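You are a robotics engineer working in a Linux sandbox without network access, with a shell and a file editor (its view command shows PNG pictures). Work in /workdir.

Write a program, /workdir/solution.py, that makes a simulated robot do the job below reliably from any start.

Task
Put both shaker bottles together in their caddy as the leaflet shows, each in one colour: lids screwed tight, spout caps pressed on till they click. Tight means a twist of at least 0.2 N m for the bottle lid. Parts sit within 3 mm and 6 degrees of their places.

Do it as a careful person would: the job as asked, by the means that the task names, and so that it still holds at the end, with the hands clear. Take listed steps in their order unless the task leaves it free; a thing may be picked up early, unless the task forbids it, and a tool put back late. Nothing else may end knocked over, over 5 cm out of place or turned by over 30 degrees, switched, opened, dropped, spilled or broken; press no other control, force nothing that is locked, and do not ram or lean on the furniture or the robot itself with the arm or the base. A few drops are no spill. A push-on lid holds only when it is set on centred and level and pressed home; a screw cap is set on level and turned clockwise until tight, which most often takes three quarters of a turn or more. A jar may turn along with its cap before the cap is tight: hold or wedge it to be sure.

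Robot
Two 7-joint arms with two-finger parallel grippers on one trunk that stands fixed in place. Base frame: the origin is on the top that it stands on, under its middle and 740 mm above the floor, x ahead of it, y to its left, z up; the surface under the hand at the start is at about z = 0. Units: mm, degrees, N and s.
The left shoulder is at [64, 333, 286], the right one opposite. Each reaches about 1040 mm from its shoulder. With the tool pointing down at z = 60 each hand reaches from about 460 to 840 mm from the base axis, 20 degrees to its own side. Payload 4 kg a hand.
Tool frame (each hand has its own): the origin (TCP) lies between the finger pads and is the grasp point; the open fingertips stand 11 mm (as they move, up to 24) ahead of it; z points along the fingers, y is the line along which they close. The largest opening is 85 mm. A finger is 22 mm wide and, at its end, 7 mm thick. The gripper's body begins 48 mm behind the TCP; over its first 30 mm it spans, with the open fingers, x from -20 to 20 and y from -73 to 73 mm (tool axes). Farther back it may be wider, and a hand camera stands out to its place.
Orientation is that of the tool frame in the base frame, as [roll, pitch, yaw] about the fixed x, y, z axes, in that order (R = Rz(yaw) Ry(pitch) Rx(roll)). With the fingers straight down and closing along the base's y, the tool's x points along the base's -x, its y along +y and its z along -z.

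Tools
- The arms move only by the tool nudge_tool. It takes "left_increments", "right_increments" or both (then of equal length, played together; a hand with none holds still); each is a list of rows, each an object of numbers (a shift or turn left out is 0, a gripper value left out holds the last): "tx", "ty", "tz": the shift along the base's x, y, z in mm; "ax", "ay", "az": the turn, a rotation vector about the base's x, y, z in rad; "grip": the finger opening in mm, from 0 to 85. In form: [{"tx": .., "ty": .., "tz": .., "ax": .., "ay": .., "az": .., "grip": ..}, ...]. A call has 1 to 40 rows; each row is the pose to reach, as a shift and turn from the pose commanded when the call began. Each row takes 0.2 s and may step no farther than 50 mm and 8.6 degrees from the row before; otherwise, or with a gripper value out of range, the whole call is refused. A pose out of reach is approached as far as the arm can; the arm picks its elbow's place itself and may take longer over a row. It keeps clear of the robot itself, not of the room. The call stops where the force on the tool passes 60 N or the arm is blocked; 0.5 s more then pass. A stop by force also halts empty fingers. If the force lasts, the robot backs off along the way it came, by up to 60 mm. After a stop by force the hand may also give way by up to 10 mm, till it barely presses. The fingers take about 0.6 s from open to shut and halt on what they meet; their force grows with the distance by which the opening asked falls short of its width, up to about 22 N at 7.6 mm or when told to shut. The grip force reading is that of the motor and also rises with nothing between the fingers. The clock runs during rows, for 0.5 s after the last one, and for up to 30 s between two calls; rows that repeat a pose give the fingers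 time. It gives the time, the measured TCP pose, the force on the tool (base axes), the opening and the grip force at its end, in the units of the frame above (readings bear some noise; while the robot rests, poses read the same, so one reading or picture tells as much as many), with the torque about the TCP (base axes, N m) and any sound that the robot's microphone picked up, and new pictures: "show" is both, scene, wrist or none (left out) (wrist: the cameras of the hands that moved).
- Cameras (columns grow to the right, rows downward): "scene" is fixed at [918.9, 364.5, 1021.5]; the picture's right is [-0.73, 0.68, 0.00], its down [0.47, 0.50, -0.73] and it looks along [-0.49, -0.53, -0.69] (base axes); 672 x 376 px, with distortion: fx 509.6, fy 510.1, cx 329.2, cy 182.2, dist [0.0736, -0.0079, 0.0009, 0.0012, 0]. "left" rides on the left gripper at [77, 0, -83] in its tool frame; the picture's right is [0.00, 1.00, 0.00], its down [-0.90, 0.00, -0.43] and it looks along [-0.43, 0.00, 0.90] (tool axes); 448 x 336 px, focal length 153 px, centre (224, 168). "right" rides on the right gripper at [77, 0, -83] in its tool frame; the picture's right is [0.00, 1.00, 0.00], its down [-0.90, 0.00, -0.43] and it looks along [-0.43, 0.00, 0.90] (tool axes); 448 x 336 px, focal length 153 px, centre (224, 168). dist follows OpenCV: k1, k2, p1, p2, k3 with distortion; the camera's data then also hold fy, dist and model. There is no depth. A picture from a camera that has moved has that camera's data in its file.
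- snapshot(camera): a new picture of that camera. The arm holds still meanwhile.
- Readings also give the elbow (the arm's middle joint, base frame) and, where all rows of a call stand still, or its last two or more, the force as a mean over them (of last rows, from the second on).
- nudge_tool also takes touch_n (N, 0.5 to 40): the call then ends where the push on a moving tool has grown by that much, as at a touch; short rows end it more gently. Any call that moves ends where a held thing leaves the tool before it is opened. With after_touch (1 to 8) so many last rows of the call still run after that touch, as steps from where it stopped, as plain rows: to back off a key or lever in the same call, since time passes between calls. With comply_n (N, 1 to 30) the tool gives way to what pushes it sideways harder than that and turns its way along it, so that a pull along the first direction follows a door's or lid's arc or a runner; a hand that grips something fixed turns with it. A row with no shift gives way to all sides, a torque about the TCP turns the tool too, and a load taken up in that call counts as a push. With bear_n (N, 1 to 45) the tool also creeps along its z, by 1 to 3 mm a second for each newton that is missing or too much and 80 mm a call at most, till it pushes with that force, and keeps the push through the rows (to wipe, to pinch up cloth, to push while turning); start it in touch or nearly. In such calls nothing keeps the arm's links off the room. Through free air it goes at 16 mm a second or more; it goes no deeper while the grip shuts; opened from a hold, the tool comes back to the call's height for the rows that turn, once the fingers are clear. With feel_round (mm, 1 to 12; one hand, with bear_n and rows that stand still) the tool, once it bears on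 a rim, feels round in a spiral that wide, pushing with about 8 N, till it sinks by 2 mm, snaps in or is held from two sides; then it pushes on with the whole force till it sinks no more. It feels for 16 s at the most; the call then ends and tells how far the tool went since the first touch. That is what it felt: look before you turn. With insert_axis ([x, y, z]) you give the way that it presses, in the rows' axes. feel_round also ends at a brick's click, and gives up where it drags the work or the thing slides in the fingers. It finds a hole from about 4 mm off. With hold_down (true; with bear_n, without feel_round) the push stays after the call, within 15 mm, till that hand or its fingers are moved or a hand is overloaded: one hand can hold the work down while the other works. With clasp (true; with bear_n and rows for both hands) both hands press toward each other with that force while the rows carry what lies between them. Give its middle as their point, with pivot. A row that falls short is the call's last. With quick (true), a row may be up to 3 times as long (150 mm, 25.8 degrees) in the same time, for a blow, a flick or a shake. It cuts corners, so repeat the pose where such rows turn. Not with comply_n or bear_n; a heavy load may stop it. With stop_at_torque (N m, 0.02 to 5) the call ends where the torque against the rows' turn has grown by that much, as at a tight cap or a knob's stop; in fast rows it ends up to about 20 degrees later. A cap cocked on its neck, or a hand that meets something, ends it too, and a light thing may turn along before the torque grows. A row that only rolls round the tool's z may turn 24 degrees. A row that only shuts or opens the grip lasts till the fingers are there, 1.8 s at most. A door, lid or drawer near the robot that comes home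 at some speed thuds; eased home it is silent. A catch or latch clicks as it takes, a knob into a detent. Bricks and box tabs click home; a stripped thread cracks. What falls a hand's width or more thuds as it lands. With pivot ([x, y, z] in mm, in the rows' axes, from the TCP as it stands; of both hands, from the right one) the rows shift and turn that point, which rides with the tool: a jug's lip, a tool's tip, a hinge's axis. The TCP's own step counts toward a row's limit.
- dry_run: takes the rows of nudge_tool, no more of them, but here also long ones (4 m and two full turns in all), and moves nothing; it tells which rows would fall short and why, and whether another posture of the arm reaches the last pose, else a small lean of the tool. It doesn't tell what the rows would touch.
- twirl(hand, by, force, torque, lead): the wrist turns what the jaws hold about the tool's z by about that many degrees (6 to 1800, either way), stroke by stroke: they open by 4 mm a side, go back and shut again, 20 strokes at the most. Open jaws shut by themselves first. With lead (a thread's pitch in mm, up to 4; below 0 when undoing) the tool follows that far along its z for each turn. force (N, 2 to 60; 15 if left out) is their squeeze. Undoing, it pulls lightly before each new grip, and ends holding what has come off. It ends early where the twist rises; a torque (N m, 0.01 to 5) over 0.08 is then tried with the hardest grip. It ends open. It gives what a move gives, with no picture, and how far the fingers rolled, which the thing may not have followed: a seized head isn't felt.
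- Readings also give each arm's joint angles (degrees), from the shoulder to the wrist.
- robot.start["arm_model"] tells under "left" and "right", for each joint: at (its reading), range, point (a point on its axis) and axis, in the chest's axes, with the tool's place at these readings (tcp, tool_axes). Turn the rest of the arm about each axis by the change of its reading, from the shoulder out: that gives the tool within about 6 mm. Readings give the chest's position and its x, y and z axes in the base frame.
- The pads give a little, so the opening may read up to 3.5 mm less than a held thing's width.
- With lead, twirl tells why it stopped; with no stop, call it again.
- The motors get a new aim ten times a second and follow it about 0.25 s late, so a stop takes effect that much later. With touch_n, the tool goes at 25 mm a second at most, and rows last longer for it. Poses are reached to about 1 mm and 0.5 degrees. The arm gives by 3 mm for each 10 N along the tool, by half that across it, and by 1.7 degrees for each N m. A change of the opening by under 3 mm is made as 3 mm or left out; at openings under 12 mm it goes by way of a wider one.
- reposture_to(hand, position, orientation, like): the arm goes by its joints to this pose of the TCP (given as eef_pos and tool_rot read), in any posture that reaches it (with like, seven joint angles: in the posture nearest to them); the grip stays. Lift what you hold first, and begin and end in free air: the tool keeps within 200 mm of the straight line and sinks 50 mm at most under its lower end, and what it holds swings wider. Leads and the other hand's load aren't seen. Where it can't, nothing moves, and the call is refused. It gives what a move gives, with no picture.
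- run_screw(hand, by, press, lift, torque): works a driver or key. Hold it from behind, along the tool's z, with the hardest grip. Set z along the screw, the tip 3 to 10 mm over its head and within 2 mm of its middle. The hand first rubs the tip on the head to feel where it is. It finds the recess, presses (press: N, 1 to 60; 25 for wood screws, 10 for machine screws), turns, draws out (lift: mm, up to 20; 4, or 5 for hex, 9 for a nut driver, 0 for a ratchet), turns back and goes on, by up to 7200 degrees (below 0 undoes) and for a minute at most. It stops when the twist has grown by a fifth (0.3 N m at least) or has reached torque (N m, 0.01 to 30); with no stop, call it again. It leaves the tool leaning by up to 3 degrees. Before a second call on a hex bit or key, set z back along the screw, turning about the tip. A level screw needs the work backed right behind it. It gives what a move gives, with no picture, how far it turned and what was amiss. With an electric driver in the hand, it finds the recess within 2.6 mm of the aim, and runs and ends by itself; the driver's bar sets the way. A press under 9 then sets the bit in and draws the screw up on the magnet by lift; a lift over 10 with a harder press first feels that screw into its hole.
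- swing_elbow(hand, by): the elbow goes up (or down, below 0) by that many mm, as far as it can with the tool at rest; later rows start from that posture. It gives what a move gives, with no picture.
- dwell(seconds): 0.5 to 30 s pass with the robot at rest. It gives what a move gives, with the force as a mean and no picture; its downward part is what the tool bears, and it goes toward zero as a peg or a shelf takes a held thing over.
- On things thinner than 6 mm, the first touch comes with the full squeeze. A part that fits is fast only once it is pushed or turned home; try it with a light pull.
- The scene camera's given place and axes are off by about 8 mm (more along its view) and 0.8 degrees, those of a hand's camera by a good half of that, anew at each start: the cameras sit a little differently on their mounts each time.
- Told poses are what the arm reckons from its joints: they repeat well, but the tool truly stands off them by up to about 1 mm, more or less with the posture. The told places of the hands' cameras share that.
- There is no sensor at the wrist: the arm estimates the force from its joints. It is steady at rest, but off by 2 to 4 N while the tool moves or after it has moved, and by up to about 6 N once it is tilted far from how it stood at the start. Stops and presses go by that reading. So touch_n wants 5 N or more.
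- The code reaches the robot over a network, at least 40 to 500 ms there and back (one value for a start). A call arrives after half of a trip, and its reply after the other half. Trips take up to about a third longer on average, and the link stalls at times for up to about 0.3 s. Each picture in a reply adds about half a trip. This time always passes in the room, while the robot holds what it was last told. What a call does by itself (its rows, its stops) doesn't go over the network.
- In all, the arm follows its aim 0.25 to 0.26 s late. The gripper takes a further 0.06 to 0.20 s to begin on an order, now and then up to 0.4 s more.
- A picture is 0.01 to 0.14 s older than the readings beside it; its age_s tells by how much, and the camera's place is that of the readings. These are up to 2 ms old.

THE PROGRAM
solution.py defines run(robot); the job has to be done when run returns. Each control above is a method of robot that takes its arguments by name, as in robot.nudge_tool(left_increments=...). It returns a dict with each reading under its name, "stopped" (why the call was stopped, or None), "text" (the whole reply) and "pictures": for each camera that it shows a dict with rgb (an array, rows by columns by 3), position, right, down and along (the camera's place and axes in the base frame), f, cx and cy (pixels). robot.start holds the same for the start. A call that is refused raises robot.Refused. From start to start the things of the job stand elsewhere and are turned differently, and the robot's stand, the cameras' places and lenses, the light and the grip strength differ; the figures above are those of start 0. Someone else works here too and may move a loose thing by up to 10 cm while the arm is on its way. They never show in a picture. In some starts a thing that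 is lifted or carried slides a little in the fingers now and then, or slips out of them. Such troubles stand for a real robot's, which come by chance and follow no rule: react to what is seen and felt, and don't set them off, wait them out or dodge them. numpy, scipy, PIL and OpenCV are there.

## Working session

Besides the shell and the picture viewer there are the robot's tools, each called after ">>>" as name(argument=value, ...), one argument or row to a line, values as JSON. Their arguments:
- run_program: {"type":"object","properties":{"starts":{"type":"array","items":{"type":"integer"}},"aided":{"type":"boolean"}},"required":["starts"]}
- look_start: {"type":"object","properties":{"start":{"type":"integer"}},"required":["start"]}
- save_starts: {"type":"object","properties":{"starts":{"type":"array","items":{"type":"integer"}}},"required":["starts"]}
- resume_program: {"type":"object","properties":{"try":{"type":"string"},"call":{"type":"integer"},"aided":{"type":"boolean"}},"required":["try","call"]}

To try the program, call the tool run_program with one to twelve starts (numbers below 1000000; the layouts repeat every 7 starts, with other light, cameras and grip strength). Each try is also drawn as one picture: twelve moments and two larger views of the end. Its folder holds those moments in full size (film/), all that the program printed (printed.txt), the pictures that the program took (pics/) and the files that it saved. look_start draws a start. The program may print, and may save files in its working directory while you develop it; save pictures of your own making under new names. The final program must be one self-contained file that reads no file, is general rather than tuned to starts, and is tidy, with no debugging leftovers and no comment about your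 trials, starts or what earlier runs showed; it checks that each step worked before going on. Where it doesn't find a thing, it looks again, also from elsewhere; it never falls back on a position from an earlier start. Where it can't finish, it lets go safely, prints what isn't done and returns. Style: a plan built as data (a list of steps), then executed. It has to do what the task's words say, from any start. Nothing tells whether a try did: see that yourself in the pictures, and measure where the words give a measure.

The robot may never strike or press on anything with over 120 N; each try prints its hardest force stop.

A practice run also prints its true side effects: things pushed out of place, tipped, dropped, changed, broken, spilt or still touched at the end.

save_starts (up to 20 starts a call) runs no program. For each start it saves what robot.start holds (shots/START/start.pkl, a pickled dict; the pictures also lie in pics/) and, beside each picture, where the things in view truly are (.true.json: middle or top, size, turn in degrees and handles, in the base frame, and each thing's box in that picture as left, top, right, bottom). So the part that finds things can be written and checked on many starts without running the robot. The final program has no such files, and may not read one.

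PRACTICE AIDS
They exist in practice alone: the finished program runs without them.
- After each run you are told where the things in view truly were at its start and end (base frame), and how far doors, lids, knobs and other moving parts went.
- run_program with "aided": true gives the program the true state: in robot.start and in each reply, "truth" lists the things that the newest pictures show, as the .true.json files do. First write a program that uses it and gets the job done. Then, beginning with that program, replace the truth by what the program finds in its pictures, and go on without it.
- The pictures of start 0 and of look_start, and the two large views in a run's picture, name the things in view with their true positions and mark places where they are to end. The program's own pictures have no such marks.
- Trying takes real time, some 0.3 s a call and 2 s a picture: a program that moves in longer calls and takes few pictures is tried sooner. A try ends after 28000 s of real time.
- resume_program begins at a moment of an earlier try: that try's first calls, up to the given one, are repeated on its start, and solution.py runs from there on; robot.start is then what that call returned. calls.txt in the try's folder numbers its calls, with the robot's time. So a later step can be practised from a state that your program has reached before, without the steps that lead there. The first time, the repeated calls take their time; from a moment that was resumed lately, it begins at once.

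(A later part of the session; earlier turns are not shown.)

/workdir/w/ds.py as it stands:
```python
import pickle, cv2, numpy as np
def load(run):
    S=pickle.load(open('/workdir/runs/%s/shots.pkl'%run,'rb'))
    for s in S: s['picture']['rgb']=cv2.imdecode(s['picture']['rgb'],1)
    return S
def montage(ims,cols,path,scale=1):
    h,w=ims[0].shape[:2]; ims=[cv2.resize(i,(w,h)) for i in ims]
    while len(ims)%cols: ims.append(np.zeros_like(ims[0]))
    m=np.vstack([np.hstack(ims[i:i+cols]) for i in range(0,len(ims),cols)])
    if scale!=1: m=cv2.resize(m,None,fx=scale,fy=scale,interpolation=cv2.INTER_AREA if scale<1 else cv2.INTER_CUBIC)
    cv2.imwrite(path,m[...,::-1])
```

```bash
cd /workdir && cat src/d_motion.py src/dev.py
```

```text
# ---------------------------------------------------------------- moving

def between(start, end, step):
    """Postures on the straight way of the joints, the last one included."""
    count = int(abs(end.joints - start.joints).max() / step) + 1
    return [start.arm.forward(joints) for joints in np.linspace(start.joints, end.joints, count + 1)[1:-1]] + [end]


def route(here, goal, room, detours=150):
    """Postures that lead clear to the goal: straight up, across by the joints, straight down."""
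    def lifts(posture):
        found, least = [], min(room(posture) - 2, 4)
        for lift in range(0, 300, 25):
            raised = posture.shifted(lift * UP) if lift else posture
            distance = room(raised)
            if lift and (raised.slack() < min(0, posture.slack()) or distance < least):
                break
            if distance > 5:
                found.append((lift ** 2 + 3000 * max(15 - distance, 0), raised, min(distance - 2, 14)))
        return found

    def clear(start, end, need):
        count = int(abs(end.joints - start.joints).max() / 3) + 2
        steps = np.linspace(start.joints, end.joints, count + 1)[1:-1]
        return all(room(here.arm.forward(joints)) > need for first in (2, 0, 3, 1) for joints in steps[first::4])

    ends = sorted(product(lifts(here), lifts(goal)), key=lambda pair: pair[0][0] + pair[1][0])
    for (_, start, first), (_, end, last) in ends:
        if clear(start, end, min(first, last)):
            return [start, end]
    chance = np.random.default_rng(0)
    for _ in range(detours if ends else 0):
        (_, start, first), (_, end, last) = ends[chance.integers(len(ends))]
        share = chance.uniform(0.2, 0.8, 7)
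        via = here.arm.forward(share * start.joints + (1 - share) * end.joints + chance.normal(0, 15, 7))
        if via.slack() > 0 and via.place[2] < 550 and room(via) > 20 and clear(start, via, first) and clear(via, end, last):
            return [start, via, end]
    return None


class Hand:
    """One arm and its gripper: readings, straight moves and planned ways."""

    def __init__(self, cell, side):
        self.cell, self.side, self.arm = cell, side, cell.arms[side]
        self.load, self.parked = None, False

    def reading(self, name):
        return np.array(self.cell.state[f"{self.side}_{name}"], float)

    @property
    def place(self):
        return self.reading("eef_pos")

    @property
    def axes(self):
        return Rotation.from_euler("xyz", self.reading("tool_rot"), degrees=True).as_matrix()

    @property
    def opening(self):
        return float(self.reading("gripper_width"))

    @property
    def posture(self):
        return replace(self.arm.forward(self.reading("joint angles")), place=self.place, axes=self.axes)

    def play(self, poses, grip=None, **options):
        """Play poses as rows; returns why the motion stopped early, or None."""
        self.parked = False
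        for first in range(0, len(poses), 40):
            rows = []
            for place, axes in poses[first:first + 40]:
                row = dict(zip(("tx", "ty", "tz", "ax", "ay", "az"),
                               np.r_[place - self.place, rotvec(axes @ self.axes.T)].tolist()))
                rows.append(row if grip is None else dict(row, grip=float(grip)))
            stopped = self.cell.call("nudge_tool", **{f"{self.side}_increments": rows}, **options)
            if self.load and ("left the tool" in (stopped or "") or self.opening < 3):
                part, self.load = self.load[0], None
                part.foot, part.frame, part.disturbed = np.r_[self.place[:2], TRAY_FLOOR], np.eye(3), True
                raise Trouble(f"the {part} has slipped out of the fingers")
            if stopped:
                return stopped
        return None

    def line(self, *goals, step=25.0, swing=6.0):
        """Poses from here through the goals, each a place and tool axes."""
        poses = [(self.place, self.axes)]
        for place, axes in goals:
            start, frame = poses[-1]
            spin = rotvec(axes @ frame.T)
            count = max(np.linalg.norm(place - start) / step, np.degrees(np.linalg.norm(spin)) / swing)
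            for share in np.linspace(0, 1, int(count) + 2)[1:]:
                poses.append((start + share * (place - start), cv2.Rodrigues(share * spin)[0] @ frame))
        return poses[1:]

    def move(self, place, axes=None, step=25.0, grip=None, within=4.0):
        """Go straight through free air and make sure of having arrived."""
        axes = self.axes if axes is None else axes
        for _ in range(3):
            poses = self.line((place, axes), step=step)
            stopped = self.play(poses + poses[-1:], grip)
            if stopped:
                raise Trouble(f"the {self.side} arm was stopped: {stopped}")
            if np.linalg.norm(self.place - place) < within:
                return
        if np.linalg.norm(self.place - place) > 4:
            raise Trouble(f"the {self.side} arm falls short")

    def feel(self, shift, force=7.0, step=3.0):
        """Go slowly by this shift until something is touched; returns the way that is left."""
        goal, axes = self.place + shift, self.axes
        for _ in range(4):
            before = self.place
            stopped = self.play(self.line((goal, axes), step=step), touch_n=force)
            if not stopped or (self.place - before) @ unit(shift) < 1:
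                break
        return (goal - self.place) @ unit(shift)

    def grip(self, opening):
        self.play([(self.place, self.axes)] * 2, float(np.clip(opening, 0, 85)))
        return self.opening

    def release(self, by):
        part, self.load = self.load[0], None
        self.grip(part.width + by)

    def rise(self, by, step=20.0):
        self.move(self.place + by * UP, step=step)

    def spheres(self, posture, opening):
        """The hand and the rims of what it carries."""
        spheres = [posture.hand(opening)]
        if self.load:
            part, foot, axis = self.load
            ring = np.array([heading(angle) for angle in range(0, 360, 45)]) @ frame_of(axis).T
            for height in np.linspace(0, part.height, 3):
                points = (foot + height * axis + part.radius * ring) @ posture.axes.T + posture.place
                spheres.append(np.c_[points, np.full(8, 2.0)])
        return np.vstack(spheres)

    def room(self, opening, other=None, without=()):
        """A function that gives a posture's least distance to the things and the other arm."""
        things = self.cell.world.room([*without, *(self.load or ())[:1]])
        other = other or self.cell.other(self).posture
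        others = other.hand(70), other.links()

        def distance(posture):
            hand, links = self.spheres(posture, opening), posture.links()
            return min(things(np.vstack([hand, links[:7]])), apart((hand, links), others))
        return distance

    def travel(self, goal):
        """Go to a posture along a clear way."""
        room = self.room(self.opening)
        if not (stops := route(self.posture, goal, room)):
            # The arm picks its elbow's place itself, and may have let it sink toward something.
            self.cell.call("swing_elbow", hand=self.side, by=150)
            if not (stops := route(self.posture, goal, room)):
                raise Trouble(f"no clear way for the {self.side} arm")
        self.follow(stops)
        self.move(goal.place, goal.axes)

    def follow(self, stops):
        if np.linalg.norm(stops[0].place - self.place) > 1:
            self.move(stops[0].place, step=20)
        for start, end in zip(stops, stops[1:]):
            change = abs(end.joints - start.joints)
            if self.load or change.max() < 20:
                goals = [(item.place, item.axes) for item in between(start, end, 4)]
                stopped = self.play(self.line(*goals, step=30, swing=8))
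            else:
                hops = between(start, end, 55 * change.max() / max(change[:4].max(), 1))
                stopped = next(filter(None, map(self.reposture, hops)), None)
            if stopped:
                raise Trouble(f"the {self.side} arm was stopped: {stopped}")

    def reposture(self, goal):
        self.parked = False
        orientation = Rotation.from_matrix(goal.axes).as_euler("xyz", degrees=True)
        try:
            return self.cell.call("reposture_to", hand=self.side, position=goal.place.tolist(),
                                  orientation=orientation.tolist(), like=goal.joints.tolist())
        except self.cell.robot.Refused:
            return self.play(self.line((goal.place, goal.axes)))

    def park(self):
        if not self.parked:
            self.travel(self.cell.rest(self))
            self.parked = True


class Cell:
    """The robot with its latest readings, and what it knows of the table."""

    def __init__(self, robot):
        self.robot, self.state, self.heard = robot, robot.start, ""
        self.arms = {side: Arm(robot.start, side) for side in SIDES}
        self.world = World(self.arms)
        self.hands = [Hand(self, side) for side in SIDES]
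        self.eyes, self.failures, self.chance = Eyes(self), 0, np.random.default_rng(0)

    def call(self, name, **arguments):
        self.state = getattr(self.robot, name)(**arguments)
        self.heard += str(self.state.get("heard") or "")
        return self.state["stopped"]

    def variation(self):
        """A chance cost that makes a new try go another way than those that failed."""
        return self.chance.uniform(0, 4 * self.failures)

    def other(self, hand):
        return self.hands[hand is self.hands[0]]

    def rest(self, hand):
        """A high posture out of the way: to the arm's own side if the work stands before it."""
        arm, caddy = hand.arm, self.world.caddy
        aside = caddy.foot is not None and np.linalg.norm((caddy.middle - arm.shoulder)[:2]) < 450
        yaw = -85 * arm.sign if aside else 0
        return arm.inverse(np.r_[arm.shoulder[:2], 340] + 380 * heading(yaw), attitude(yaw))

    def use(self, hand):
        self.other(hand).park()
        return hand


import pickle, time, io, zlib, base64, traceback
np.set_printoptions(precision=1, suppress=True, linewidth=200)
_log = open('log.txt', 'w'); _shots = []; _t0 = time.time()
def note(*a): print('%6.1f' % _cell[0].state['t'] if _cell else '', '#%d' % _n[0], *a, file=_log, flush=True)
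_cell = []; _n = [0]; _truth = [None]
_NAMES = {'bottle': 'shaker bottle', 'ball': 'mixing ball', 'grid': 'strainer grid', 'lid': 'bottle lid', 'cap': 'spout cap', 'caddy': 'bottle caddy'}
def _versus(thing):
    ts = [t for t in _truth[0] or [] if 'size' in t and t['name'] == _NAMES.get(thing.kind)]
    if not ts: return ''
    t = min(ts, key=lambda t: np.linalg.norm(t['centre'] - thing.middle))
    return '%s err %s tilt %s/%.1f' % (thing, (thing.middle - t['centre']).round(1), t['tilt'] if thing.kind != 'ball' else '', np.degrees(np.arccos(np.clip(thing.axis[2], -1, 1)))) + (' yaw %.1f' % wrap(thing.yaw - t['yaw']) if thing.kind == 'caddy' else '')
class _Robot:
    def __init__(self, robot): self._r = robot
    def __getattr__(self, n): return getattr(self._r, n)
    def snapshot(self, camera):
        r = self._r.snapshot(camera=camera); cell = _cell[0]; _n[0] += 1; _truth[0] = r.get('truth')
        hands = {h.side: dict(place=h.place, axes=h.axes, opening=h.opening, joints=h.reading('joint angles'), load=h.load and (h.load[0].kind, h.load[0].colour, h.load[1], h.load[2])) for h in cell.hands}
        P = dict(r['pictures'][camera]); P['rgb'] = cv2.imencode('.png', P['rgb'])[1]
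        world = {t.name: (t.foot.copy(), t.frame.copy(), t.fitted, t.disturbed) for t in cell.world.things()}
        _shots.append(dict(side=camera, tag=[f.name for f in traceback.extract_stack()[-5:-2]], picture=P, truth=r.get('truth'), hands=hands, t=cell.state['t'], call=_n[0], world=world, errors={k: v.copy() for k, v in cell.eyes.errors.items()}))
        if r.get('heard'): note('HEARD in snapshot', r.get('heard'))
        return r
def dump():
    pickle.dump(_shots, open('shots.pkl', 'wb')); note('real time', round(time.time()-_t0), 'cpu', round(time.process_time()))
_call = Cell.call
def _logged(self, name, **k):
    s = _call(self, name, **k); _n[0] += 1
    side = k.get('hand') or ('left' if 'left_increments' in k else 'right'); L = self.state
    opts = {a: b for a, b in k.items() if a in ('touch_n', 'bear_n', 'stop_at_torque', 'feel_round')}
    extra = [l for l in L['text'].split('\n') if l and not l.startswith(('left_', 'right_', 'left joints', 'right joints', 'chest', 't:', 'stopped in'))]
    note('   .', name[:3], side[0], len(k.get(side+'_increments', [])), L[side+'_eef_pos'], np.round(yaw_and_tilt(Rotation.from_euler('xyz', L[side+'_tool_rot'], degrees=True).as_matrix())), 'F', L[side+'_contact_force'], 'w', L[side+'_gripper_width'], 'q', np.round(L[side+'_joint angles']).astype(int), opts or '', (s or '')[:110], str(extra)[:200] if extra else '')
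    return s
Cell.call = _logged
_look, _height = Eyes.look, Eyes.height
def _looked(self, hand, thing):
    r = _look(self, hand, thing)
    note('LOOK', r, _versus(thing), '| HELD ' + _versus(hand.load[0]) if hand.load else '')
    return r
def _heighted(self, hand, part):
    r = _height(self, hand, part)
    ts = [t for t in _truth[0] or [] if t['name'] == 'bottle lid' and np.linalg.norm(t['centre'] - part.middle) < 30]
    if ts: note('TRUE lid', round(ts[0]['centre'][2] - part.height / 2, 2), 'yaw', ts[0]['yaw'], 'tilt', ts[0]['tilt'])
    return r
_search = Eyes.search
def _searched(self, thing):
    r = _search(self, thing); note('SEARCH', r, _versus(thing), thing.foot, thing.axis.round(2).tolist(), thing.disturbed)
    return r
Eyes.look, Eyes.height, Eyes.search = _looked, _heighted, _searched

RESUME = None; SPOIL = {}; SKIP = (); DROP = ()
_follow = Hand.follow; _dropped = set()
def _dropping(self, stops):
    part = self.load and self.load[0]
    if part and part.kind in DROP and part.name not in _dropped and part.upright:
        _dropped.add(part.name)
        share = np.random.default_rng(int(self.cell.state['t'] * 10)).uniform(0, 1)
        if np.linalg.norm(stops[0].place - self.place) > 1: self.move(stops[0].place, step=20)
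        goals = [(i.place, i.axes) for a, b in zip(stops, stops[1:]) for i in between(a, b, 4)]
        self.play(self.line(*goals[:max(int(share * len(goals)), 1)], step=30, swing=8))
        note('DROP', part, round(share, 2), self.place); self.grip(part.width + 15); self.grip(0)
    _follow(self, stops)
Hand.follow = _dropping
_ORDER = [(k, c) for k in ('bottle', 'ball', 'grid', 'lid', 'cap') for c in BOTTLE_RADIUS]
def checkpoint(cell, skill, parts):
    index = 1 + _ORDER.index((parts[0].kind, parts[0].colour)) if parts else 0 if skill is survey else 11
    note('STEP', index, skill.__name__, *parts)
    if cell.failures: return
    class P(pickle.Pickler):
        def persistent_id(self, o):
            if o is cell.robot: return 'robot'
            if o is cell.state: return 'state'
            if isinstance(o, type) and globals().get(o.__name__) is o and o.__module__ == __name__: return o.__name__
    f = io.BytesIO(); P(f).dump((cell, index, _n[0])); open('step%02d.bin' % index, 'wb').write(f.getvalue())
    if index in SPOIL: _spoil(cell, parts[0], *SPOIL.pop(index))
def _spoil(cell, part, t1, t2):
    global grasps, resting_tilts
    keep = grasps, resting_tilts
    grasps = lambda cell, part: [(w[0] + abs(t - t1), h, w[2], w[3]) for h in cell.hands for t in (t1, t1 * 0.7, t1 * 0.4, 0) for w in stances(h, partial(grasp_place, part, part.foot), t, openings_for(part), 110, [part])]
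    resting_tilts = lambda part, axis: [t2, t2 * 0.85, t2 * 0.7, t2 * 0.5]
    try:
        note('SPOIL', part); set_down(cell, fetch(cell, part)); note('SPOILT')
    finally: grasps, resting_tilts = keep
def begin(robot):
    if RESUME is None: return Cell(robot), 0
    class U(pickle.Unpickler):
        def persistent_load(self, n): return robot if n == 'robot' else robot.start if n == 'state' else globals()[n]
    cell, index, _n[0] = U(io.BytesIO(zlib.decompress(base64.b64decode(RESUME)))).load()
    return cell, index
def run(robot):
    cell, first = begin(_Robot(robot)); _cell[:] = [cell]
    try:
        for index, (name, skill, kind) in enumerate(PLAN):
            if index < (first + 1) // 2 or kind in SKIP: continue
            if 'finish' in SKIP and kind: skill = install
            if carry_out(cell, skill, kind):
                print('NOT DONE', name); note('NOT DONE'); break
        else: print('DONE')
    except Exception:
        note(traceback.format_exc()); print(traceback.format_exc())
    finally:
        dump()
```

```bash
cd /workdir && cat src/e_skills.py; cat st.sh; cat res.sh
```

```text
# ---------------------------------------------------------------- picking and placing

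TILTS = (0, 8, -8, 15, -15, 22, -22, 30)
YAWS = range(-180, 180, 15)
VIEW_HEIGHT, HOLD_RISE = 65.0, 80.0


def grasp_place(part, foot, axes):
    """Where the TCP goes to hold the upright part with its foot here."""
    above, inset = {"bottle": (part.height - 44, 20), "ball": (6, 6), "grid": (12, 6)}.get(part.kind, (2.5, 6))
    ahead = axes[:, 2]
    tips = foot + (above + 11 * np.linalg.norm(ahead[:2])) * UP + inset * ahead * [1, 1, 0]
    return tips - reach_of_tips(part.width) * ahead


def fallen_grasp_place(part, height, axes):
    """Where the TCP goes to hold a fallen part at this height along its axis."""
    ahead = axes[:, 2]
    tips = part.foot + height * part.axis + 10 * ahead
    tips[2] = max(tips[2], TRAY_FLOOR + 3 + 11 * np.linalg.norm(ahead[:2]))
    return tips - reach_of_tips(part.width) * ahead


def upright_tilt(axis):
    """The tilt of the tool at which a part stands upright that has this axis in the fingers."""
    return np.degrees(np.arctan2(-axis[0], -axis[2]))


def stances(hand, place_for, tilt, openings, rise, without, yaws=YAWS):
    """The usable ways to stand at a spot with this tilt: (cost, roll, posture, opening)."""
    found, cell, least = [], hand.cell, 0.5 if hand.load else 2.5
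    rooms = [hand.room(opening, cell.rest(cell.other(hand)), without) for opening in openings]
    for yaw in yaws:
        axes = attitude(yaw, tilt)
        low = hand.arm.inverse(place_for(axes), axes)
        if low.slack() < least or (high := low.shifted(rise * UP)).slack() < least:
            continue
        roll, slack = wrap(yaw - hand.arm.outward(low.place)), min(low.slack(), high.slack())
        column = low, replace(low, place=low.place + 20 * UP)
        for opening, room in zip(openings, rooms):
            near, far = min(map(room, column)), room(high)
            if near > least / 2 and far > 6 + least:
                cost = abs(roll) / 12 + 1.5 * max(8 - slack, 0) + 2 * max(5 - near, 0) + max(15 - far, 0)
                found.append((cost + (openings[0] - opening) / 2 + cell.variation(), roll, low, opening))
    return found


def seat_stances(hand, part, place_for, tilt):
    world = hand.cell.world
    return stances(hand, place_for, tilt, (part.width + 10,), ENTRY_DEPTH[part.kind] + VIEW_HEIGHT,
                   [part, world.support(part), *world.stack(part.colour)])


def openings_for(part):
    return min(part.width + 22, 85), part.width + 10


def grasps(cell, part):
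    """Ways to take an upright part that also serve at its seat: (cost, hand, posture, opening)."""
    least = np.inf
    for higher, tilt, hand in product((0, 7), TILTS, cell.hands):
        foot, seat = part.foot + higher * UP, cell.world.seat(part) + higher * UP
        puts = 6 * higher + abs(tilt) < least and seat_stances(hand, part, partial(grasp_place, part, seat), tilt)
        picks = puts and stances(hand, partial(grasp_place, part, foot), tilt, openings_for(part), 110, [part])
        for cost, roll, posture, opening in picks or ():
            cost += 6 * higher + abs(tilt) + min(put[0] + abs(roll - put[1]) / 6 for put in puts)
            least = min(least, cost)
            yield cost, hand, posture, opening


def righting_grasps(cell, part):
    """Ways to take a fallen part across its axis so that the wrist can turn it upright."""
    yaws = bearing(part.axis) + np.array([0, 180]) if abs(part.axis[2]) < 0.97 else YAWS
    heights = {"bottle": (part.height - 32, part.height / 2, 22), "grid": (2,)}.get(part.kind, (8,))
    for height, tilt, hand in product(heights, range(-64, 45, 9), cell.hands):
        place_for = partial(fallen_grasp_place, part, height)
        for cost, _, posture, opening in stances(hand, place_for, tilt, openings_for(part), 90, [], yaws):
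            cost += abs(tilt) / 4 + abs(upright_tilt(part.axis @ posture.axes) + 15) + heights[0] - height
            yield cost, hand, posture, opening


def cheapest(ways, aim):
    """The way that costs least, without its cost."""
    if not ways:
        raise Trouble(f"no way to {aim}")
    return min(ways, key=lambda way: way[0])[1:]


def stays(cell, hand, thing, within):
    """Look at the thing, and for it if it has gone; tells whether it is about where it was thought to be."""
    before = np.array([thing.foot, thing.top])
    if cell.eyes.look(hand, thing):
        return np.linalg.norm([thing.foot, thing.top] - before, axis=1).max() < within
    if thing.fitted or not cell.eyes.search(thing):
        raise Trouble(f"the {thing} is not to be seen")
    return False


def fetch(cell, part):
    """Take the part; returns the hand that holds it."""
    for _ in range(6):
        ways = list((grasps if part.upright else righting_grasps)(cell, part))
        part.disturbed |= not ways
        hand, pick, opening = cheapest(ways, f"take the {part}")
        tips = pick.place[2] - reach_of_tips(opening) - 11 * abs(pick.axes[2, 0])
        offset, clear = pick.place - part.foot, (max(item[-1] for item in part.blocks()) + 8 - tips) * UP
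        cell.use(hand).grip(opening)
        hand.travel(pick.shifted(clear + 55 * UP))
        if not stays(cell, hand, part, 8):
            continue
        hand.move(part.foot + offset + clear, pick.axes, step=12)
        if not stays(cell, hand, part, 4):
            continue
        hand.move(part.foot + offset + clear, pick.axes, within=0.8)
        if hand.feel(part.foot + offset - hand.place, force=6) > 2 or abs(hand.grip(0) - part.width + 1) > 3.5:
            hand.grip(opening)
            hand.rise(clear[2] + 20)
            raise Trouble(f"the fingers did not get hold of the {part}")
        hand.load = part, (part.foot - hand.place) @ hand.axes * [1, 0, 1], unit(part.axis @ hand.axes * [1, 0, 1])
        return hand
    raise Trouble(f"the {part} does not stay where it was seen")


def resting_tilts(part, axis):
    """The tool's tilts at which to set the part down, the best first; one that would topple is laid flat."""
    upright = upright_tilt(axis)
    tilts = list(dict.fromkeys(np.clip(upright, [-85, -75, -66, -55, -40, -20], [50, 42, 35, 28, 20, 10])))
    if lean := {"bottle": 16, "cap": 35}.get(part.kind):
        return [tilt for tilt in tilts if abs(tilt - upright) < lean] + [upright - np.copysign(90, upright)]
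    return tilts


def resting_place(cell, hand):
    """A free spot for the held part, and the posture that has it just over that spot."""
    part, foot, axis = hand.load
    points = np.vstack(part.pieces) @ frame_of(axis).T + foot

    def place_for(spot, axes):
        return spot - np.r_[(axes @ points.mean(axis=0))[:2], (points @ axes[2]).min() - 4]

    yaws = yaw_and_tilt(hand.axes)[0] + np.arange(0, 360, 30)
    for tilt, spot in product(resting_tilts(part, axis), cell.world.free_spots(part)):
        if found := stances(hand, partial(place_for, spot), tilt, (part.width + 12,), 60, [part], yaws):
            return spot, cheapest(found, f"set the {part} down")[1]
    raise Trouble(f"no room to set the {part} down")


def set_down(cell, hand):
    part, (spot, put) = hand.load[0], resting_place(cell, hand)
    cell.use(hand).travel(put.shifted(40 * UP))
    hand.feel(-50 * UP, force=5)
    hand.release(12)
    part.foot, part.frame, part.disturbed = spot, np.eye(3), True
    hand.rise(60, step=10)


def stand_back(hand, place, axes, distances):
    """Go to the place, but as far back from it as there is room, which brings the camera over it."""
    room, back = hand.room(hand.opening), -heading(yaw_and_tilt(axes)[0])
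    goals = [hand.arm.inverse(place + distance * back, axes) for distance in distances]
    hand.travel(next((goal for goal in goals if goal.slack() > 2 and room(goal) > 8), goals[-1]))


def lower(cell, hand, yaw):
    """Lower the held part onto its seat, trying round about if it lands on the rim."""
    part, foot, axis = hand.load
    axes, depth = attitude(yaw, upright_tilt(axis)), ENTRY_DEPTH[part.kind]
    aim = cell.world.seat(part) - axes @ foot
    hand.move(np.r_[aim[:2], hand.place[2]], axes)
    offsets = [size * heading(angle + 30 * size) for size in (1.3, 2.6) for angle in range(0, 360, 60)]
    for place in aim + np.array([np.zeros(3), *offsets]):
        hand.move(place + (depth + 7) * UP, axes, step=15, within=0.6)
        short = hand.feel(place - 4 * UP - hand.place) - 4
        note("lower", part, place - aim, "short", round(short, 1))
        if short < max(min(depth / 2, 9), 3.5):
            return
        hand.rise(5)
    raise Trouble(f"the {part} does not go into its place")


def insert(cell, hand):
    """Carry the held part to its seat, let it go there and see that it sits."""
    world, part = cell.world, hand.load[0]
    cell.heard = ""
    for _ in range(4):
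        seat, (_, foot, axis) = world.seat(part), hand.load
        now = wrap(yaw_and_tilt(hand.axes)[0] - hand.arm.outward(hand.place))
        puts = seat_stances(hand, part, lambda axes: seat - axes @ foot, upright_tilt(axis))
        put, = cheapest([(cost + abs(roll - now) / 6, put) for cost, roll, put, _ in puts], f"place the {part}")
        cell.use(hand)
        stand_back(hand, put.place + (ENTRY_DEPTH[part.kind] + VIEW_HEIGHT) * UP, put.axes, (30, 15, 0))
        if stays(cell, hand, world.support(part), 8) and np.linalg.norm(world.seat(part) - seat) < 8:
            break
    else:
        raise Trouble(f"the {world.support(part)} does not stay where it was seen")
    lower(cell, hand, yaw_and_tilt(put.axes)[0])
    hand.release(6 if part.kind in ("ball", "grid") else 12)
    world.set_in(part)
    hand.rise(85 if part.kind == "bottle" else 55)
    hand.grip(85)
    check_seated(cell, hand, part)


def check_seated(cell, hand, part):
    """Look at the part in its seat; if it does not show there, make sure that it lies nowhere else."""
    stand_back(hand, hand.place, hand.axes, (60, 40, 20, 0))
    if not cell.eyes.look(hand, part):
        part.fitted = False
        if cell.eyes.search(part):
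            raise Trouble(f"the {part} is not in its place")
        cell.world.set_in(part)


def install(cell, part):
    """Fetch a part and set it into its place; one that has fallen over is first stood up."""
    for _ in range(5):
        if part.fitted:
            return
        if part.disturbed and not cell.eyes.search(part):
            raise Trouble(f"the {part} is not to be seen")
        hand = fetch(cell, part)
        (insert if part.upright else set_down)(cell, hand)
    raise Trouble(f"the {part} does not stand up")


# ---------------------------------------------------------------- screwing and pressing

def turning_ways(hand, lid, room):
    """The ways to swing the seated lid to and fro: (distance, merit, spheres, yaw, tilt, posture above)."""
    opening, foot = lid.width + 12, hand.cell.world.seat(lid) - LID_TRAVEL * UP
    for tilt in (0, 8, -8, 15, -15, 22, -22, 29, -29):
        ring = []
        for yaw in range(0, 360, 10):
            low = hand.arm.inverse(grasp_place(lid, foot, attitude(yaw, tilt)), attitude(yaw, tilt))
            ring.append((low, room(low.hand(opening)) if low.slack() > 2 else 0))
        for index in range(36):
            sweep, distances = zip(*[ring[(index + step) % 36] for step in range(-2, 3)])
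            if min(distances) < 4 or np.ptp([posture.joints[6] for posture in sweep]) > 150:
                continue
            above = sweep[-1].shifted(60 * UP)
            slack = min(posture.slack() for posture in (*sweep, above))
            if slack > 2:
                body = [np.vstack(spheres) for spheres in zip(*[(item.hand(opening), item.links()) for item in sweep[::2]])]
                stretch = max(50 - min(posture.joints[3] for posture in sweep), 0)
                yield min(distances), min(slack, 9) / 3 - abs(tilt) / 5 - stretch / 3, body, 10 * index, tilt, above


def holding_ways(hand, bottle, room):
    """The ways to hold the bottle from the side: (distance, merit, spheres, posture)."""
    stack = np.array([block(bottle.foot, bottle.top[2] + 16, bottle.radius + 1)])
    for yaw, tilt, drop, swivel in product(range(0, 360, 10), (-85, -78, -70, 58), (48, 40), range(-60, 61, 30)):
        axes = attitude(yaw, tilt)
        posture = hand.arm.inverse(bottle.top - drop * UP - 8 * axes[:, 2], axes, swivel)
        if posture.slack() < 4 or (above := posture.shifted(HOLD_RISE * UP)).slack() < 4:
            continue
        distance = min(room(np.vstack([item.hand(bottle.width + 22), item.links()[:9]])) for item in (posture, above))
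        if distance > 4 and clearance(posture.hand(bottle.width + 22), stack) > 4:
            merit = min(posture.slack(), above.slack(), 15) / 3 - abs(swivel) / 30
            yield distance, merit - hand.cell.variation(), (posture.hand(bottle.width), posture.links()), posture


def choose_screwing(cell, bottle, lid):
    """The hand that holds the bottle, its posture, and the other hand's yaw, tilt and posture above the lid."""
    room, pairs = cell.world.room(cell.world.stack(bottle.colour)), []
    for holder in cell.hands:
        turns = list(turning_ways(cell.other(holder), lid, room))
        for hold, turning in product(holding_ways(holder, bottle, room) if turns else (), turns):
            near = np.array([hold[0], turning[0], apart(hold[2], turning[2]), (gap(hold[2][1], turning[2][1]) - 30) / 2])
            if near.min() > 4:
                pairs.append((hold[1] + turning[1] - (120 / near).sum(), holder, hold[3], *turning[3:]))
    for _, holder, hold, yaw, tilt, above in sorted(pairs, key=lambda pair: -pair[0])[:40]:
        turner = cell.other(holder)
        if (route(cell.rest(turner), above, turner.room(lid.width + 12, hold), 40) and
                route(cell.rest(holder), hold.shifted(HOLD_RISE * UP), holder.room(bottle.width + 22, cell.rest(turner)), 40)):
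            return holder, hold, yaw, tilt, above
    raise Trouble(f"no room for two hands at the {bottle}")


def turn_tight(cell, holder, lid, yaw, tilt):
    """Turn the lid clockwise, stroke by stroke, until it is down and sinks no more under the slipping fingers."""
    turner, tight, heights = cell.other(holder), cell.world.seat(lid)[2] - LID_TRAVEL, []
    for _ in range(28):
        if (height := cell.eyes.height(holder, lid)) is not None:
            heights.append(height)
            lid.foot[2] = np.clip(height, tight, tight + LID_TRAVEL)
            if len(heights) > 3 and heights[-4] - height < 0.5 and height < tight + LID_TRAVEL / 2:
                return True
        sweep = [(grasp_place(lid, lid.foot, axes), axes) for axes in (attitude(yaw - angle, tilt) for angle in range(-20, 21, 5))]
        turner.move(*sweep[0], within=0.8)
        if abs(turner.grip(0) - lid.width + 1) > 4:
            raise Trouble(f"the fingers did not get hold of the {lid}")
        turner.play(sweep[1:], stop_at_torque=0.75)
        done = wrap(yaw + 20 - yaw_and_tilt(turner.axes)[0])
        note("stroke", round(done), turner.reading("wrist_torque"), holder.reading("wrist_torque"), turner.reading("contact_force"))
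        turner.grip(lid.width + 12)
        turner.play(turner.line(*sweep[:max(round(done / 5), 1)][::-1], swing=8))
    return False


def screw(cell, lid):
    """Hold the bottle with one hand and turn the lid with the other until it is tight."""
    install(cell, lid)
    bottle = cell.world.support(lid)
    holder, hold, yaw, tilt, above = choose_screwing(cell, bottle, lid)
    note("screw", holder.side, yaw_and_tilt(hold.axes), hold.swivel, hold.place, "turner", yaw, tilt)
    turner, planned = cell.other(holder), bottle.foot.copy()
    cell.use(holder).grip(bottle.width + 22)
    holder.travel(hold.shifted(HOLD_RISE * UP))
    holder.move(hold.place + (bottle.foot - planned) + HOLD_RISE * UP, hold.axes, step=12, within=0.8)
    if holder.feel(-HOLD_RISE * UP, force=8, step=5) > 3 or abs(holder.grip(0) - bottle.width + 1) > 4:
        raise Trouble(f"the fingers did not get hold of the {bottle}")
    turner.grip(lid.width + 12)
    turner.travel(above)
    if not stays(cell, turner, lid, 8):
        raise Trouble(f"the {lid} has moved")
    turner.move(grasp_place(lid, lid.foot, above.axes) + 25 * UP, above.axes, step=12, within=0.7)
    if turner.feel(-25 * UP) > 2:
        raise Trouble(f"the fingers do not get round the {lid}")
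    tight = turn_tight(cell, holder, lid, yaw, tilt)
    turner.rise(25)
    turner.move(above.place, above.axes)
    holder.grip(bottle.width + 22)
    turner.park()
    holder.rise(HOLD_RISE, step=12)
    if not tight:
        lid.fitted = lid.foot[2] < cell.world.seat(lid)[2] - LID_TRAVEL / 3
        raise Trouble(f"the {lid} does not screw down")
    lid.foot[2] = cell.world.seat(lid)[2] - LID_TRAVEL


def press(cell, cap):
    """Press the cap on with the closed fingertips until it clicks."""
    def place_for(axes):
        edge = 9 * axes[:, 0] * -np.sign(round(axes[2, 0], 2))
        return cap.top - reach_of_tips(0) * axes[:, 2] - edge

    install(cell, cap)
    ways = [(cost + abs(tilt) + 8 * hand.parked, hand, posture) for hand, tilt in product(cell.hands, TILTS)
            for cost, _, posture, _ in stances(hand, place_for, tilt, (0,), 50, [cap])]
    hand, posture = cheapest(ways, f"press the {cap}")
    cell.use(hand).travel(posture.shifted(50 * UP))
    hand.grip(0)
    hand.move(place_for(posture.axes) + 8 * UP, posture.axes, step=10, within=0.7)
    touched = hand.feel(-14 * UP) > 0.5
    for force in (20, 32, 45) if touched else ():
        hand.play([(hand.place, hand.axes)] * 8, bear_n=force)
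        note("press", force, hand.place, hand.reading("contact_force"), cell.heard)
        if "snap" in cell.heard:
            break
    hand.rise(55)
    hand.grip(85)
    check_seated(cell, hand, cap)
    if "snap" not in cell.heard:
        raise Trouble(f"the {cap} has not clicked")


# ---------------------------------------------------------------- the job

def survey(cell):
    cell.eyes.survey()


def withdraw(cell):
    for hand in cell.hands:
        hand.park()


def let_go(cell):
    """Set down what is held, open the fingers and lift the hands clear, the upper one first."""
    for hand in sorted(cell.hands, key=lambda hand: -hand.place[2]):
        with suppress(Trouble, cell.robot.Refused):
            if hand.load:
                set_down(cell, hand)
            elif hand.room(hand.opening)(hand.posture) < 10:
                hand.grip(hand.opening + 14)
                hand.rise(HOLD_RISE, step=10)
            hand.park()


# The leaflet's steps in their order; within a step either colour may go first.
PLAN = [
    ("find all parts", survey, None),
    ("stand the bottles in the caddy", install, "bottle"),
    ("put a mixing ball into each bottle", install, "ball"),
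    ("set the strainer grids in", install, "grid"),
    ("screw the lids tight", screw, "lid"),
    ("press the spout caps on", press, "cap"),
    ("take the hands away", withdraw, None),
]


def carry_out(cell, skill, kind):
    """Do one step of the plan, starting afresh after a mishap; returns the parts for which it is not done."""
    pending = [[cell.world.parts[kind, colour]] for colour in BOTTLE_RADIUS] if kind else [[]]
    cell.failures = 0
    while pending and cell.failures < 6:
        try:
            checkpoint(cell, skill, pending[0])
            skill(cell, *pending[0])
            pending, cell.failures = pending[1:], 0
        except (Trouble, cell.robot.Refused) as trouble:
            print(f"Mishap: {trouble}")
            note("TROUBLE", trouble)
            let_go(cell)
            cell.failures += 1
            if cell.failures % 2 == 0:
                pending.reverse()
    return pending


def run(robot):
    cell = Cell(robot)
    for index, (_, skill, kind) in enumerate(PLAN):
        if pending := carry_out(cell, skill, kind):
            parts = "".join(f" ({part})" for parts in pending for part in parts)
            print("Not done: " + "; ".join([PLAN[index][0] + parts, *(step[0] for step in PLAN[index + 1:])]))
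            return
    print("Both shakers stand assembled in the caddy.")
# summary of runs: sh st.sh 024
for d in /workdir/runs/$1_*; do echo "== $d: $(tail -1 $d/log.txt)"; grep -h "TROUBLE\|doubt\|crack\|LOOK False\|NOT DONE\|Traceback\|HEARD\|left the tool" $d/log.txt | cut -c1-200; grep " lower " $d/log.txt | grep -v "\[0. 0. 0.\]" | cut -c1-150; sed -n '/STEP 1 /,$p' $d/log.txt | grep " found "; done
# usage: sh res.sh RUN STEP [eyes]
cd /workdir; sh mk.sh "$3"; python - $1 $2 <<'PY'
import sys, zlib, base64
d=open('runs/%s/step%02d.bin'%(sys.argv[1],int(sys.argv[2])),'rb').read()
open('solution.py','a').write('\nRESUME = %r\n'%base64.b64encode(zlib.compress(d)))
PY
grep "STEP $2 " runs/$1/log.txt
```

```bash
cd /workdir && cat sub.py && cat w/u9.py && cat w/pe.py && cat w/ck.py && ls runs && cp -r src w/src_ctx7a
```

```text
def sub(f, a, b):
    s=open(f).read(); assert s.count(a)==1, (f,s.count(a),a); open(f,'w').write(s.replace(a,b))
A,B,S,C,D,E=['/workdir/src/%s.py'%n for n in ('a_base','b_world','c_sight','c_eyes','d_motion','e_skills')]
from pe import *
import collections, re
def tilt(p): return np.degrees(np.arccos(np.clip(p.axis[2],-1,1)))
for run in sys.argv[1:]:
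    S=load(run); byc={s['call']:i for i,s in enumerate(S)}
    seen=collections.Counter()
    for l in open('../runs/%s/log.txt'%run):
        m=re.search(r'#(\d+) SEARCH True (\w+) (bottle|cap|lid|grid) err .* tilt (\d+)/([\d.]+)',l)
        if not m: continue
        call,col,kind,tt,was=int(m[1]),m[2],m[3],int(m[4]),float(m[5])
        seen[kind,col,tt]+=1
        if seen[kind,col,tt]>2: continue
        i=byc[call]; e=eyes_at(S[i-1]); views=[view_of(s,e.errors) for s in S[i-1:i+1]]
        p=e.world.parts[kind,col]; p.disturbed=True; p.fitted=False
        if e.find([p],views): print(run,call,'missing'); continue
        ts=[t for s in S[i-1:i+1] for t in s['truth'] if KIND.get(t['name'])==kind and 'size' in t]
        t=min(ts,key=lambda t:np.linalg.norm(t['centre']-p.middle))
        def q(p): return np.mean([v.edges(p,e.cover(v,p),1).quality for v in views])
        out='%s %4d %-14s true %3d | err %s tilt %5.1f q %.2f'%(run[-2:],call,p,tt,(p.middle-t['centre']).round(1),tilt(p),q(p))
        for reach in (5,3,2):
            fit(p,np.diag([5,5,10,6,6,6]),reach,*[(v,e.cover(v,p)) for v in views])
        print(out.ljust(85),'-> err %s tilt %5.1f q %.2f'%((p.middle-t['centre']).round(1),tilt(p),q(p)),flush=True)
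import sys, time
from ds import *
src=''.join(open('/workdir/src/%s.py'%n).read() for n in ('a_base','b_world','c_sight','c_eyes'))
exec(compile(src,'sol','exec'))
from scipy.optimize import least_squares
np.set_printoptions(precision=2, suppress=True, linewidth=190)
START=pickle.load(open('/workdir/shots/0/start.pkl','rb')); ARMS={k:Arm(START,k) for k in SIDES}
KIND={'shaker bottle': 'bottle', 'mixing ball': 'ball', 'strainer grid': 'grid', 'bottle lid': 'lid', 'spout cap': 'cap'}
def note(*a):
    if '-v' in sys.argv: print(*a)
def posture_of(s,k): h=s['hands'][k]; return replace(ARMS[k].forward(h['joints']),place=h['place'],axes=h['axes'])
def view_of(s,errors):
    sp=np.vstack([np.vstack([posture_of(s,k).hand(h['opening']),posture_of(s,k).links()[1:],ARMS[k].column()]) for k,h in s['hands'].items()])
    return View(s['picture'],errors[s['side']],posture_of(s,s['side']),sp)
def truth_things(s,view):
    out=[]
    for t in s['truth'] or []:
        if 'size' not in t: continue
        n=t['name']; c=np.array(t['centre'],float)
        if n=='bottle caddy': th=Caddy('caddy'); th.foot=c*[1,1,0]; th.frame=turn(UP,t['yaw'])
        elif 'tray' in n: th=Tray('lid tray' if 'lid' in n else 'bottle tray',np.array(t['size'][:2])/2); th.foot=c*[1,1,0]; th.frame=turn(UP,t['yaw'])
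        elif n in KIND:
            k=KIND[n]; col='teal' if t['size'][0] in (58,46,60) else 'yellow'
            if k=='cap':
                px=view.project(c[None]); col='teal' if sample(view.tones['teal'],px)[0]>sample(view.tones['yellow'],px)[0] else 'yellow'
            th=Part(k,col); th.foot=np.r_[c[:2], c[2]-th.height/2 if t['tilt']>1 else t['foot_top_z'][0]]; th.tilt=t['tilt'] if k!='ball' else 0
        else: continue
        out.append(th)
    for th in out:
        if th.kind=='bottle' and abs(th.foot[2]-10)<1.5:
            th.fitted=True
            for g in out:
                if g.kind=='grid' and np.linalg.norm(g.foot-th.top+14*UP)<5: g.fitted=True; th.hollows=[g.hollows[0]+(th.height-14)*UP]
        if th.kind=='ball': th.name+=str(id(th))
    return out
def cover_for(view,thing,things,robot=True):
    d=lambda t: np.linalg.norm(t.middle-view.eye)
    others=[t for t in things if t is not thing and isinstance(t,Part) and t.kind!='ball' and (d(t)<d(thing) or t.colour==thing.colour and thing.kind!='ball' or not isinstance(thing,Part))]
    return view.silhouette(others)|view.robot(400*robot)
def draw(view,edges_list,box=(0,0,448,336),z=3):
    x0,y0,x1,y1=box; im=cv2.resize(view.picture['rgb'][y0:y1,x0:x1],None,fx=z,fy=z,interpolation=cv2.INTER_CUBIC)
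    for e in edges_list:
        if e is None: continue
        for p in view.project(e.thing.placed(view.outline(e.thing,view.robot(0))[0])): cv2.circle(im,tuple(((p-[x0,y0]+.5)*z-.5).round().astype(int).tolist()),0,(255,0,255),-1)
        for p in e.pixels: cv2.circle(im,tuple(((p-[x0,y0]+.5)*z-.5).round().astype(int).tolist()),1,(255,0,0),-1)
    return im

class FakeCell:
    def __init__(s): s.world=World(ARMS)
def compare(world,T,what=None):
    out=[]
    for th in what or [world.caddy,*world.trays,*world.parts.values()]:
        if th.foot is None: out.append('%s MISSING'%th.name); continue
        c=[t for t in T if t.kind==th.kind and (t.name==th.name or th.kind=='ball')]
        if not c: continue
        t=min(c,key=lambda t:np.linalg.norm(t.foot-th.foot)); d=th.foot-t.foot
        out.append('%s%s %.1f,%.1f'%(th.kind[:3],(th.colour or ' ')[0],*d[:2])+(' y%.1f'%(wrap(th.yaw-t.yaw) if th.kind=='caddy' else wrap(2*(th.yaw-t.yaw))/2) if not th.colour else ''))
    return ' | '.join(out)
def eyes_at(s):
    """Eyes with the world as the program knew it at this shot"""
    c=FakeCell(); c.hands=[]; e=Eyes(c); e.errors={k:v.copy() for k,v in s['errors'].items()}; w=e.world
    for t in [w.caddy,*w.trays,*w.parts.values()]:
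        if t.name in s['world']:
            f,fr,t.fitted,t.disturbed=s['world'][t.name]; t.foot,t.frame=f.copy(),fr.copy()
    return e
"""load a checkpoint offline: cell=ck(run, step)"""
import sys, pickle, io, time
import numpy as np
src=''.join(open('/workdir/src/%s.py'%n).read() for n in ('a_base','b_world','c_sight','c_eyes','d_motion','e_skills'))
exec(compile(src,'sol','exec'))
np.set_printoptions(precision=1, suppress=True, linewidth=190)
def note(*a):
    if '-v' in sys.argv: print(*a)
G=globals()
def set_pose(cell,side,posture,opening=85):
    cell.state[side+'_eef_pos']=posture.place.tolist(); cell.state[side+'_tool_rot']=Rotation.from_matrix(posture.axes).as_euler('xyz',degrees=True).tolist()
    cell.state[side+'_joint angles']=posture.joints.tolist(); cell.state[side+'_gripper_width']=opening
def ck(run,step):
    class U(pickle.Unpickler):
        def persistent_load(self,n): return None if n=='robot' else {} if n=='state' else G[n]
    cell,_,_=U(open('/workdir/runs/%s/step%02d.bin'%(run,step),'rb')).load()
    for h in cell.hands: set_pose(cell,h.side,cell.rest(h))
    return cell
002_start9
003_start2
004_start0
005_start0
006_start0
007_start7
008_start14
008_start21
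009_start21
010_start21
011_start21
012_start21
013_start21
014_start21
015_start21
016_start21
017_start21
018_start21
019_start21
019_start23
019_start25
020_start21
021_start21
022_start21
022_start22
022_start23
023_start21
024_start0
024_start29
024_start30
024_start31
024_start32
024_start33
024_start34
024_start7
025_start30
025_start31
025_start32
025_start33
026_start35
026_start36
026_start37
026_start38
027_start30
028_start39
028_start40
028_start41
028_start44
```

```bash
cd /workdir && cat w/u6.py; grep -h " lower " runs/02[3-8]_*/log.txt | awk '{print $4,$5,$NF}' | sed 's/for //' | sort | awk '{k=$1" "$2; a[k]=a[k]" "$3} END{for(k in a) print k, a[k]}'
```

```text
from pe import *
import collections, re
tot=collections.Counter()
for run in sys.argv[1:]:
    S=load(run); byc={s['call']:i for i,s in enumerate(S)}
    seen=collections.Counter()
    for l in open('../runs/%s/log.txt'%run):
        m=re.search(r'#(\d+) SEARCH True (\w+) (bottle|cap) err .* tilt (\d+)/([\d.]+)',l)
        if not m: continue
        call,col,kind,tt,was=int(m[1]),m[2],m[3],int(m[4]),float(m[5])
        seen[kind,col,tt]+=1
        if seen[kind,col,tt]>5: continue
        i=byc[call]; e=eyes_at(S[i-1]); views=[view_of(s,e.errors) for s in S[i-1:i+1]]
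        p=e.world.parts[kind,col]; p.disturbed=True; p.fitted=False
        miss=e.find([p],views); now=np.degrees(np.arccos(np.clip(p.axis[2],-1,1)))
        tot[kind,tt,'was ok' if abs(was-tt)<10 else 'was bad','ok' if not miss and abs(now-tt)<10 else 'BAD']+=1
    print(run,dict(tot),flush=True)
ball -4.2   
ball -3.7  
ball -4.3   
ball -3.8    
yellow grid  -0.0 -0.2 -0.2 -0.2 -0.3 -0.4 0.1 0.2 1.0 11.8 12.0 12.5 2.9 3.1 4.5
teal grid  -0.1 -0.1 -0.2 -0.3 -0.3 -0.3 -0.4 -0.4 -0.4 0.0 0.1 0.9
yellow cap  -0.0 -0.1 -0.2 -0.3 0.1 0.1 0.1 0.1 0.2 0.3 5.6 5.7 5.7 6.0 6.0 6.0 6.0 6.0 6.0 6.1 6.1 6.2 6.5 7.3 7.3 7.3 7.4 7.4 7.4 7.4 7.4 7.4 7.4 7.5 7.5 7.5 7.5 7.5 7.5 7.5 7.5 7.5 7.6 7.6 7.6 7.6 7.6 7.7 7.7 7.9 8.0 8.0 8.1 8.1 8.2 8.2 8.3 8.3 8.3 8.3 8.4 8.4
yellow bottle  -0.2 -0.3 -0.4 -0.6 -0.6 -0.7 -0.7 -0.8 -0.8 -0.8 -0.8 -1.1 -1.1 -1.1 -1.1 -1.4
ball -3.0  
ball -3.1  
yellow lid  -0.3 -0.3 -0.4 -0.5 -0.5 -0.6 -0.7 -0.9 -0.9 -1.0 0.0 0.0 2.7
teal cap  -0.0 -0.1 -0.1 -0.1 -0.2 -0.2 -0.4 0.1 0.2 0.2 0.3 6.0 6.8 6.8 7.3 7.3 7.3 7.3 7.4 7.4 7.5 7.5 7.6 7.7
teal bottle  -0.0 -0.1 -0.1 -0.1 -0.1 -0.1 -0.2 -0.3 -0.3 -0.4 0.1 0.1 0.2 0.5
ball -2.7    
ball -3.3  
teal lid  -0.2 -0.2 -0.3 -0.4 -0.4 -0.4 -0.4 -0.5 -0.6 -0.6 -0.9 -3.1 -4.0 3.8 4.0 4.0 4.3 4.4 4.9 5.2 5.2 5.4
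ball -3.5  
ball -4.1  
ball -3.6  
```

```bash
cd /workdir && diff -rq src w/src_ctx7a; ls runs | tail -5; grep -n " lower .*lid" runs/02[3-8]_*/log.txt | cut -c1-140 | awk '$NF<-2 || $NF>2' | head -30; grep -h " load " runs/02[4-8]_*/log.txt | sed 's/.* load //' | cut -c1-220 | head -5
```

```text
027_start30
028_start39
028_start40
028_start41
028_start44
runs/025_start32/log.txt:1413:2887.1 #1258 lower yellow lid [0. 0. 0.] short 2.7
runs/028_start39/log.txt:567: 873.7 #479 lower teal lid [0. 0. 0.] short 5.4
runs/028_start39/log.txt:574: 880.6 #485 lower teal lid [1.  0.8 0. ] short 5.2
runs/028_start39/log.txt:581: 887.7 #491 lower teal lid [-0.2  1.3  0. ] short 4.9
runs/028_start39/log.txt:587: 893.6 #496 lower teal lid [-1.2  0.5  0. ] short 5.2
runs/028_start39/log.txt:594: 900.6 #502 lower teal lid [-1.  -0.8  0. ] short 3.8
runs/028_start39/log.txt:600: 906.5 #507 lower teal lid [ 0.2 -1.3  0. ] short 4.0
runs/028_start39/log.txt:605: 911.4 #511 lower teal lid [ 1.2 -0.5  0. ] short 4.0
runs/028_start39/log.txt:612: 918.4 #517 lower teal lid [0.5 2.5 0. ] short 4.4
runs/028_start39/log.txt:617: 923.2 #521 lower teal lid [-1.9  1.7  0. ] short 4.3
runs/028_start39/log.txt:621: 927.2 #524 lower teal lid [-2.5 -0.8  0. ] short -4.0
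runs/028_start41/log.txt:544: 847.7 #453 lower teal lid [0. 0. 0.] short -3.1
yellow bottle [(np.float64(0.66), [0.4, 0.3, 0.6], np.float64(-0.0)), (np.float64(0.72), [0.0, 0.0, 1.1], np.float64(-0.7)), (np.float64(0.7), [-0.0, 0.0, 0.8], np.float64(-0.5))]
teal bottle [(np.float64(0.76), [-0.7, 0.0, 0.8], np.float64(-0.0)), (np.float64(0.75), [-0.9, 0.1, 0.9], np.float64(-0.3)), (np.float64(0.49), [-2.5, -0.7, 10.4], np.float64(-3.4))]
ball for the yellow bottle [(np.float64(0.83), [0.2, -0.0, 0.2], np.float64(-0.0)), (np.float64(0.85), [-0.3, 0.1, 1.0], np.float64(-0.0)), (np.float64(0.84), [-0.4, 0.1, 0.9], np.float64(-0.0))]
ball for the teal bottle [(np.float64(0.81), [0.3, -0.0, 0.2], np.float64(-0.0)), (np.float64(0.84), [-0.3, 0.1, 1.1], np.float64(-0.0)), (np.float64(0.8), [-0.4, 0.0, 1.0], np.float64(-0.0))]
yellow grid [(np.float64(0.69), [-0.0, 0.3, 0.0], np.float64(-0.0)), (np.float64(0.71), [-0.5, 0.2, 1.0], np.float64(-0.2)), (np.float64(0.72), [-1.4, 0.1, 3.0], np.float64(-0.8))]
```

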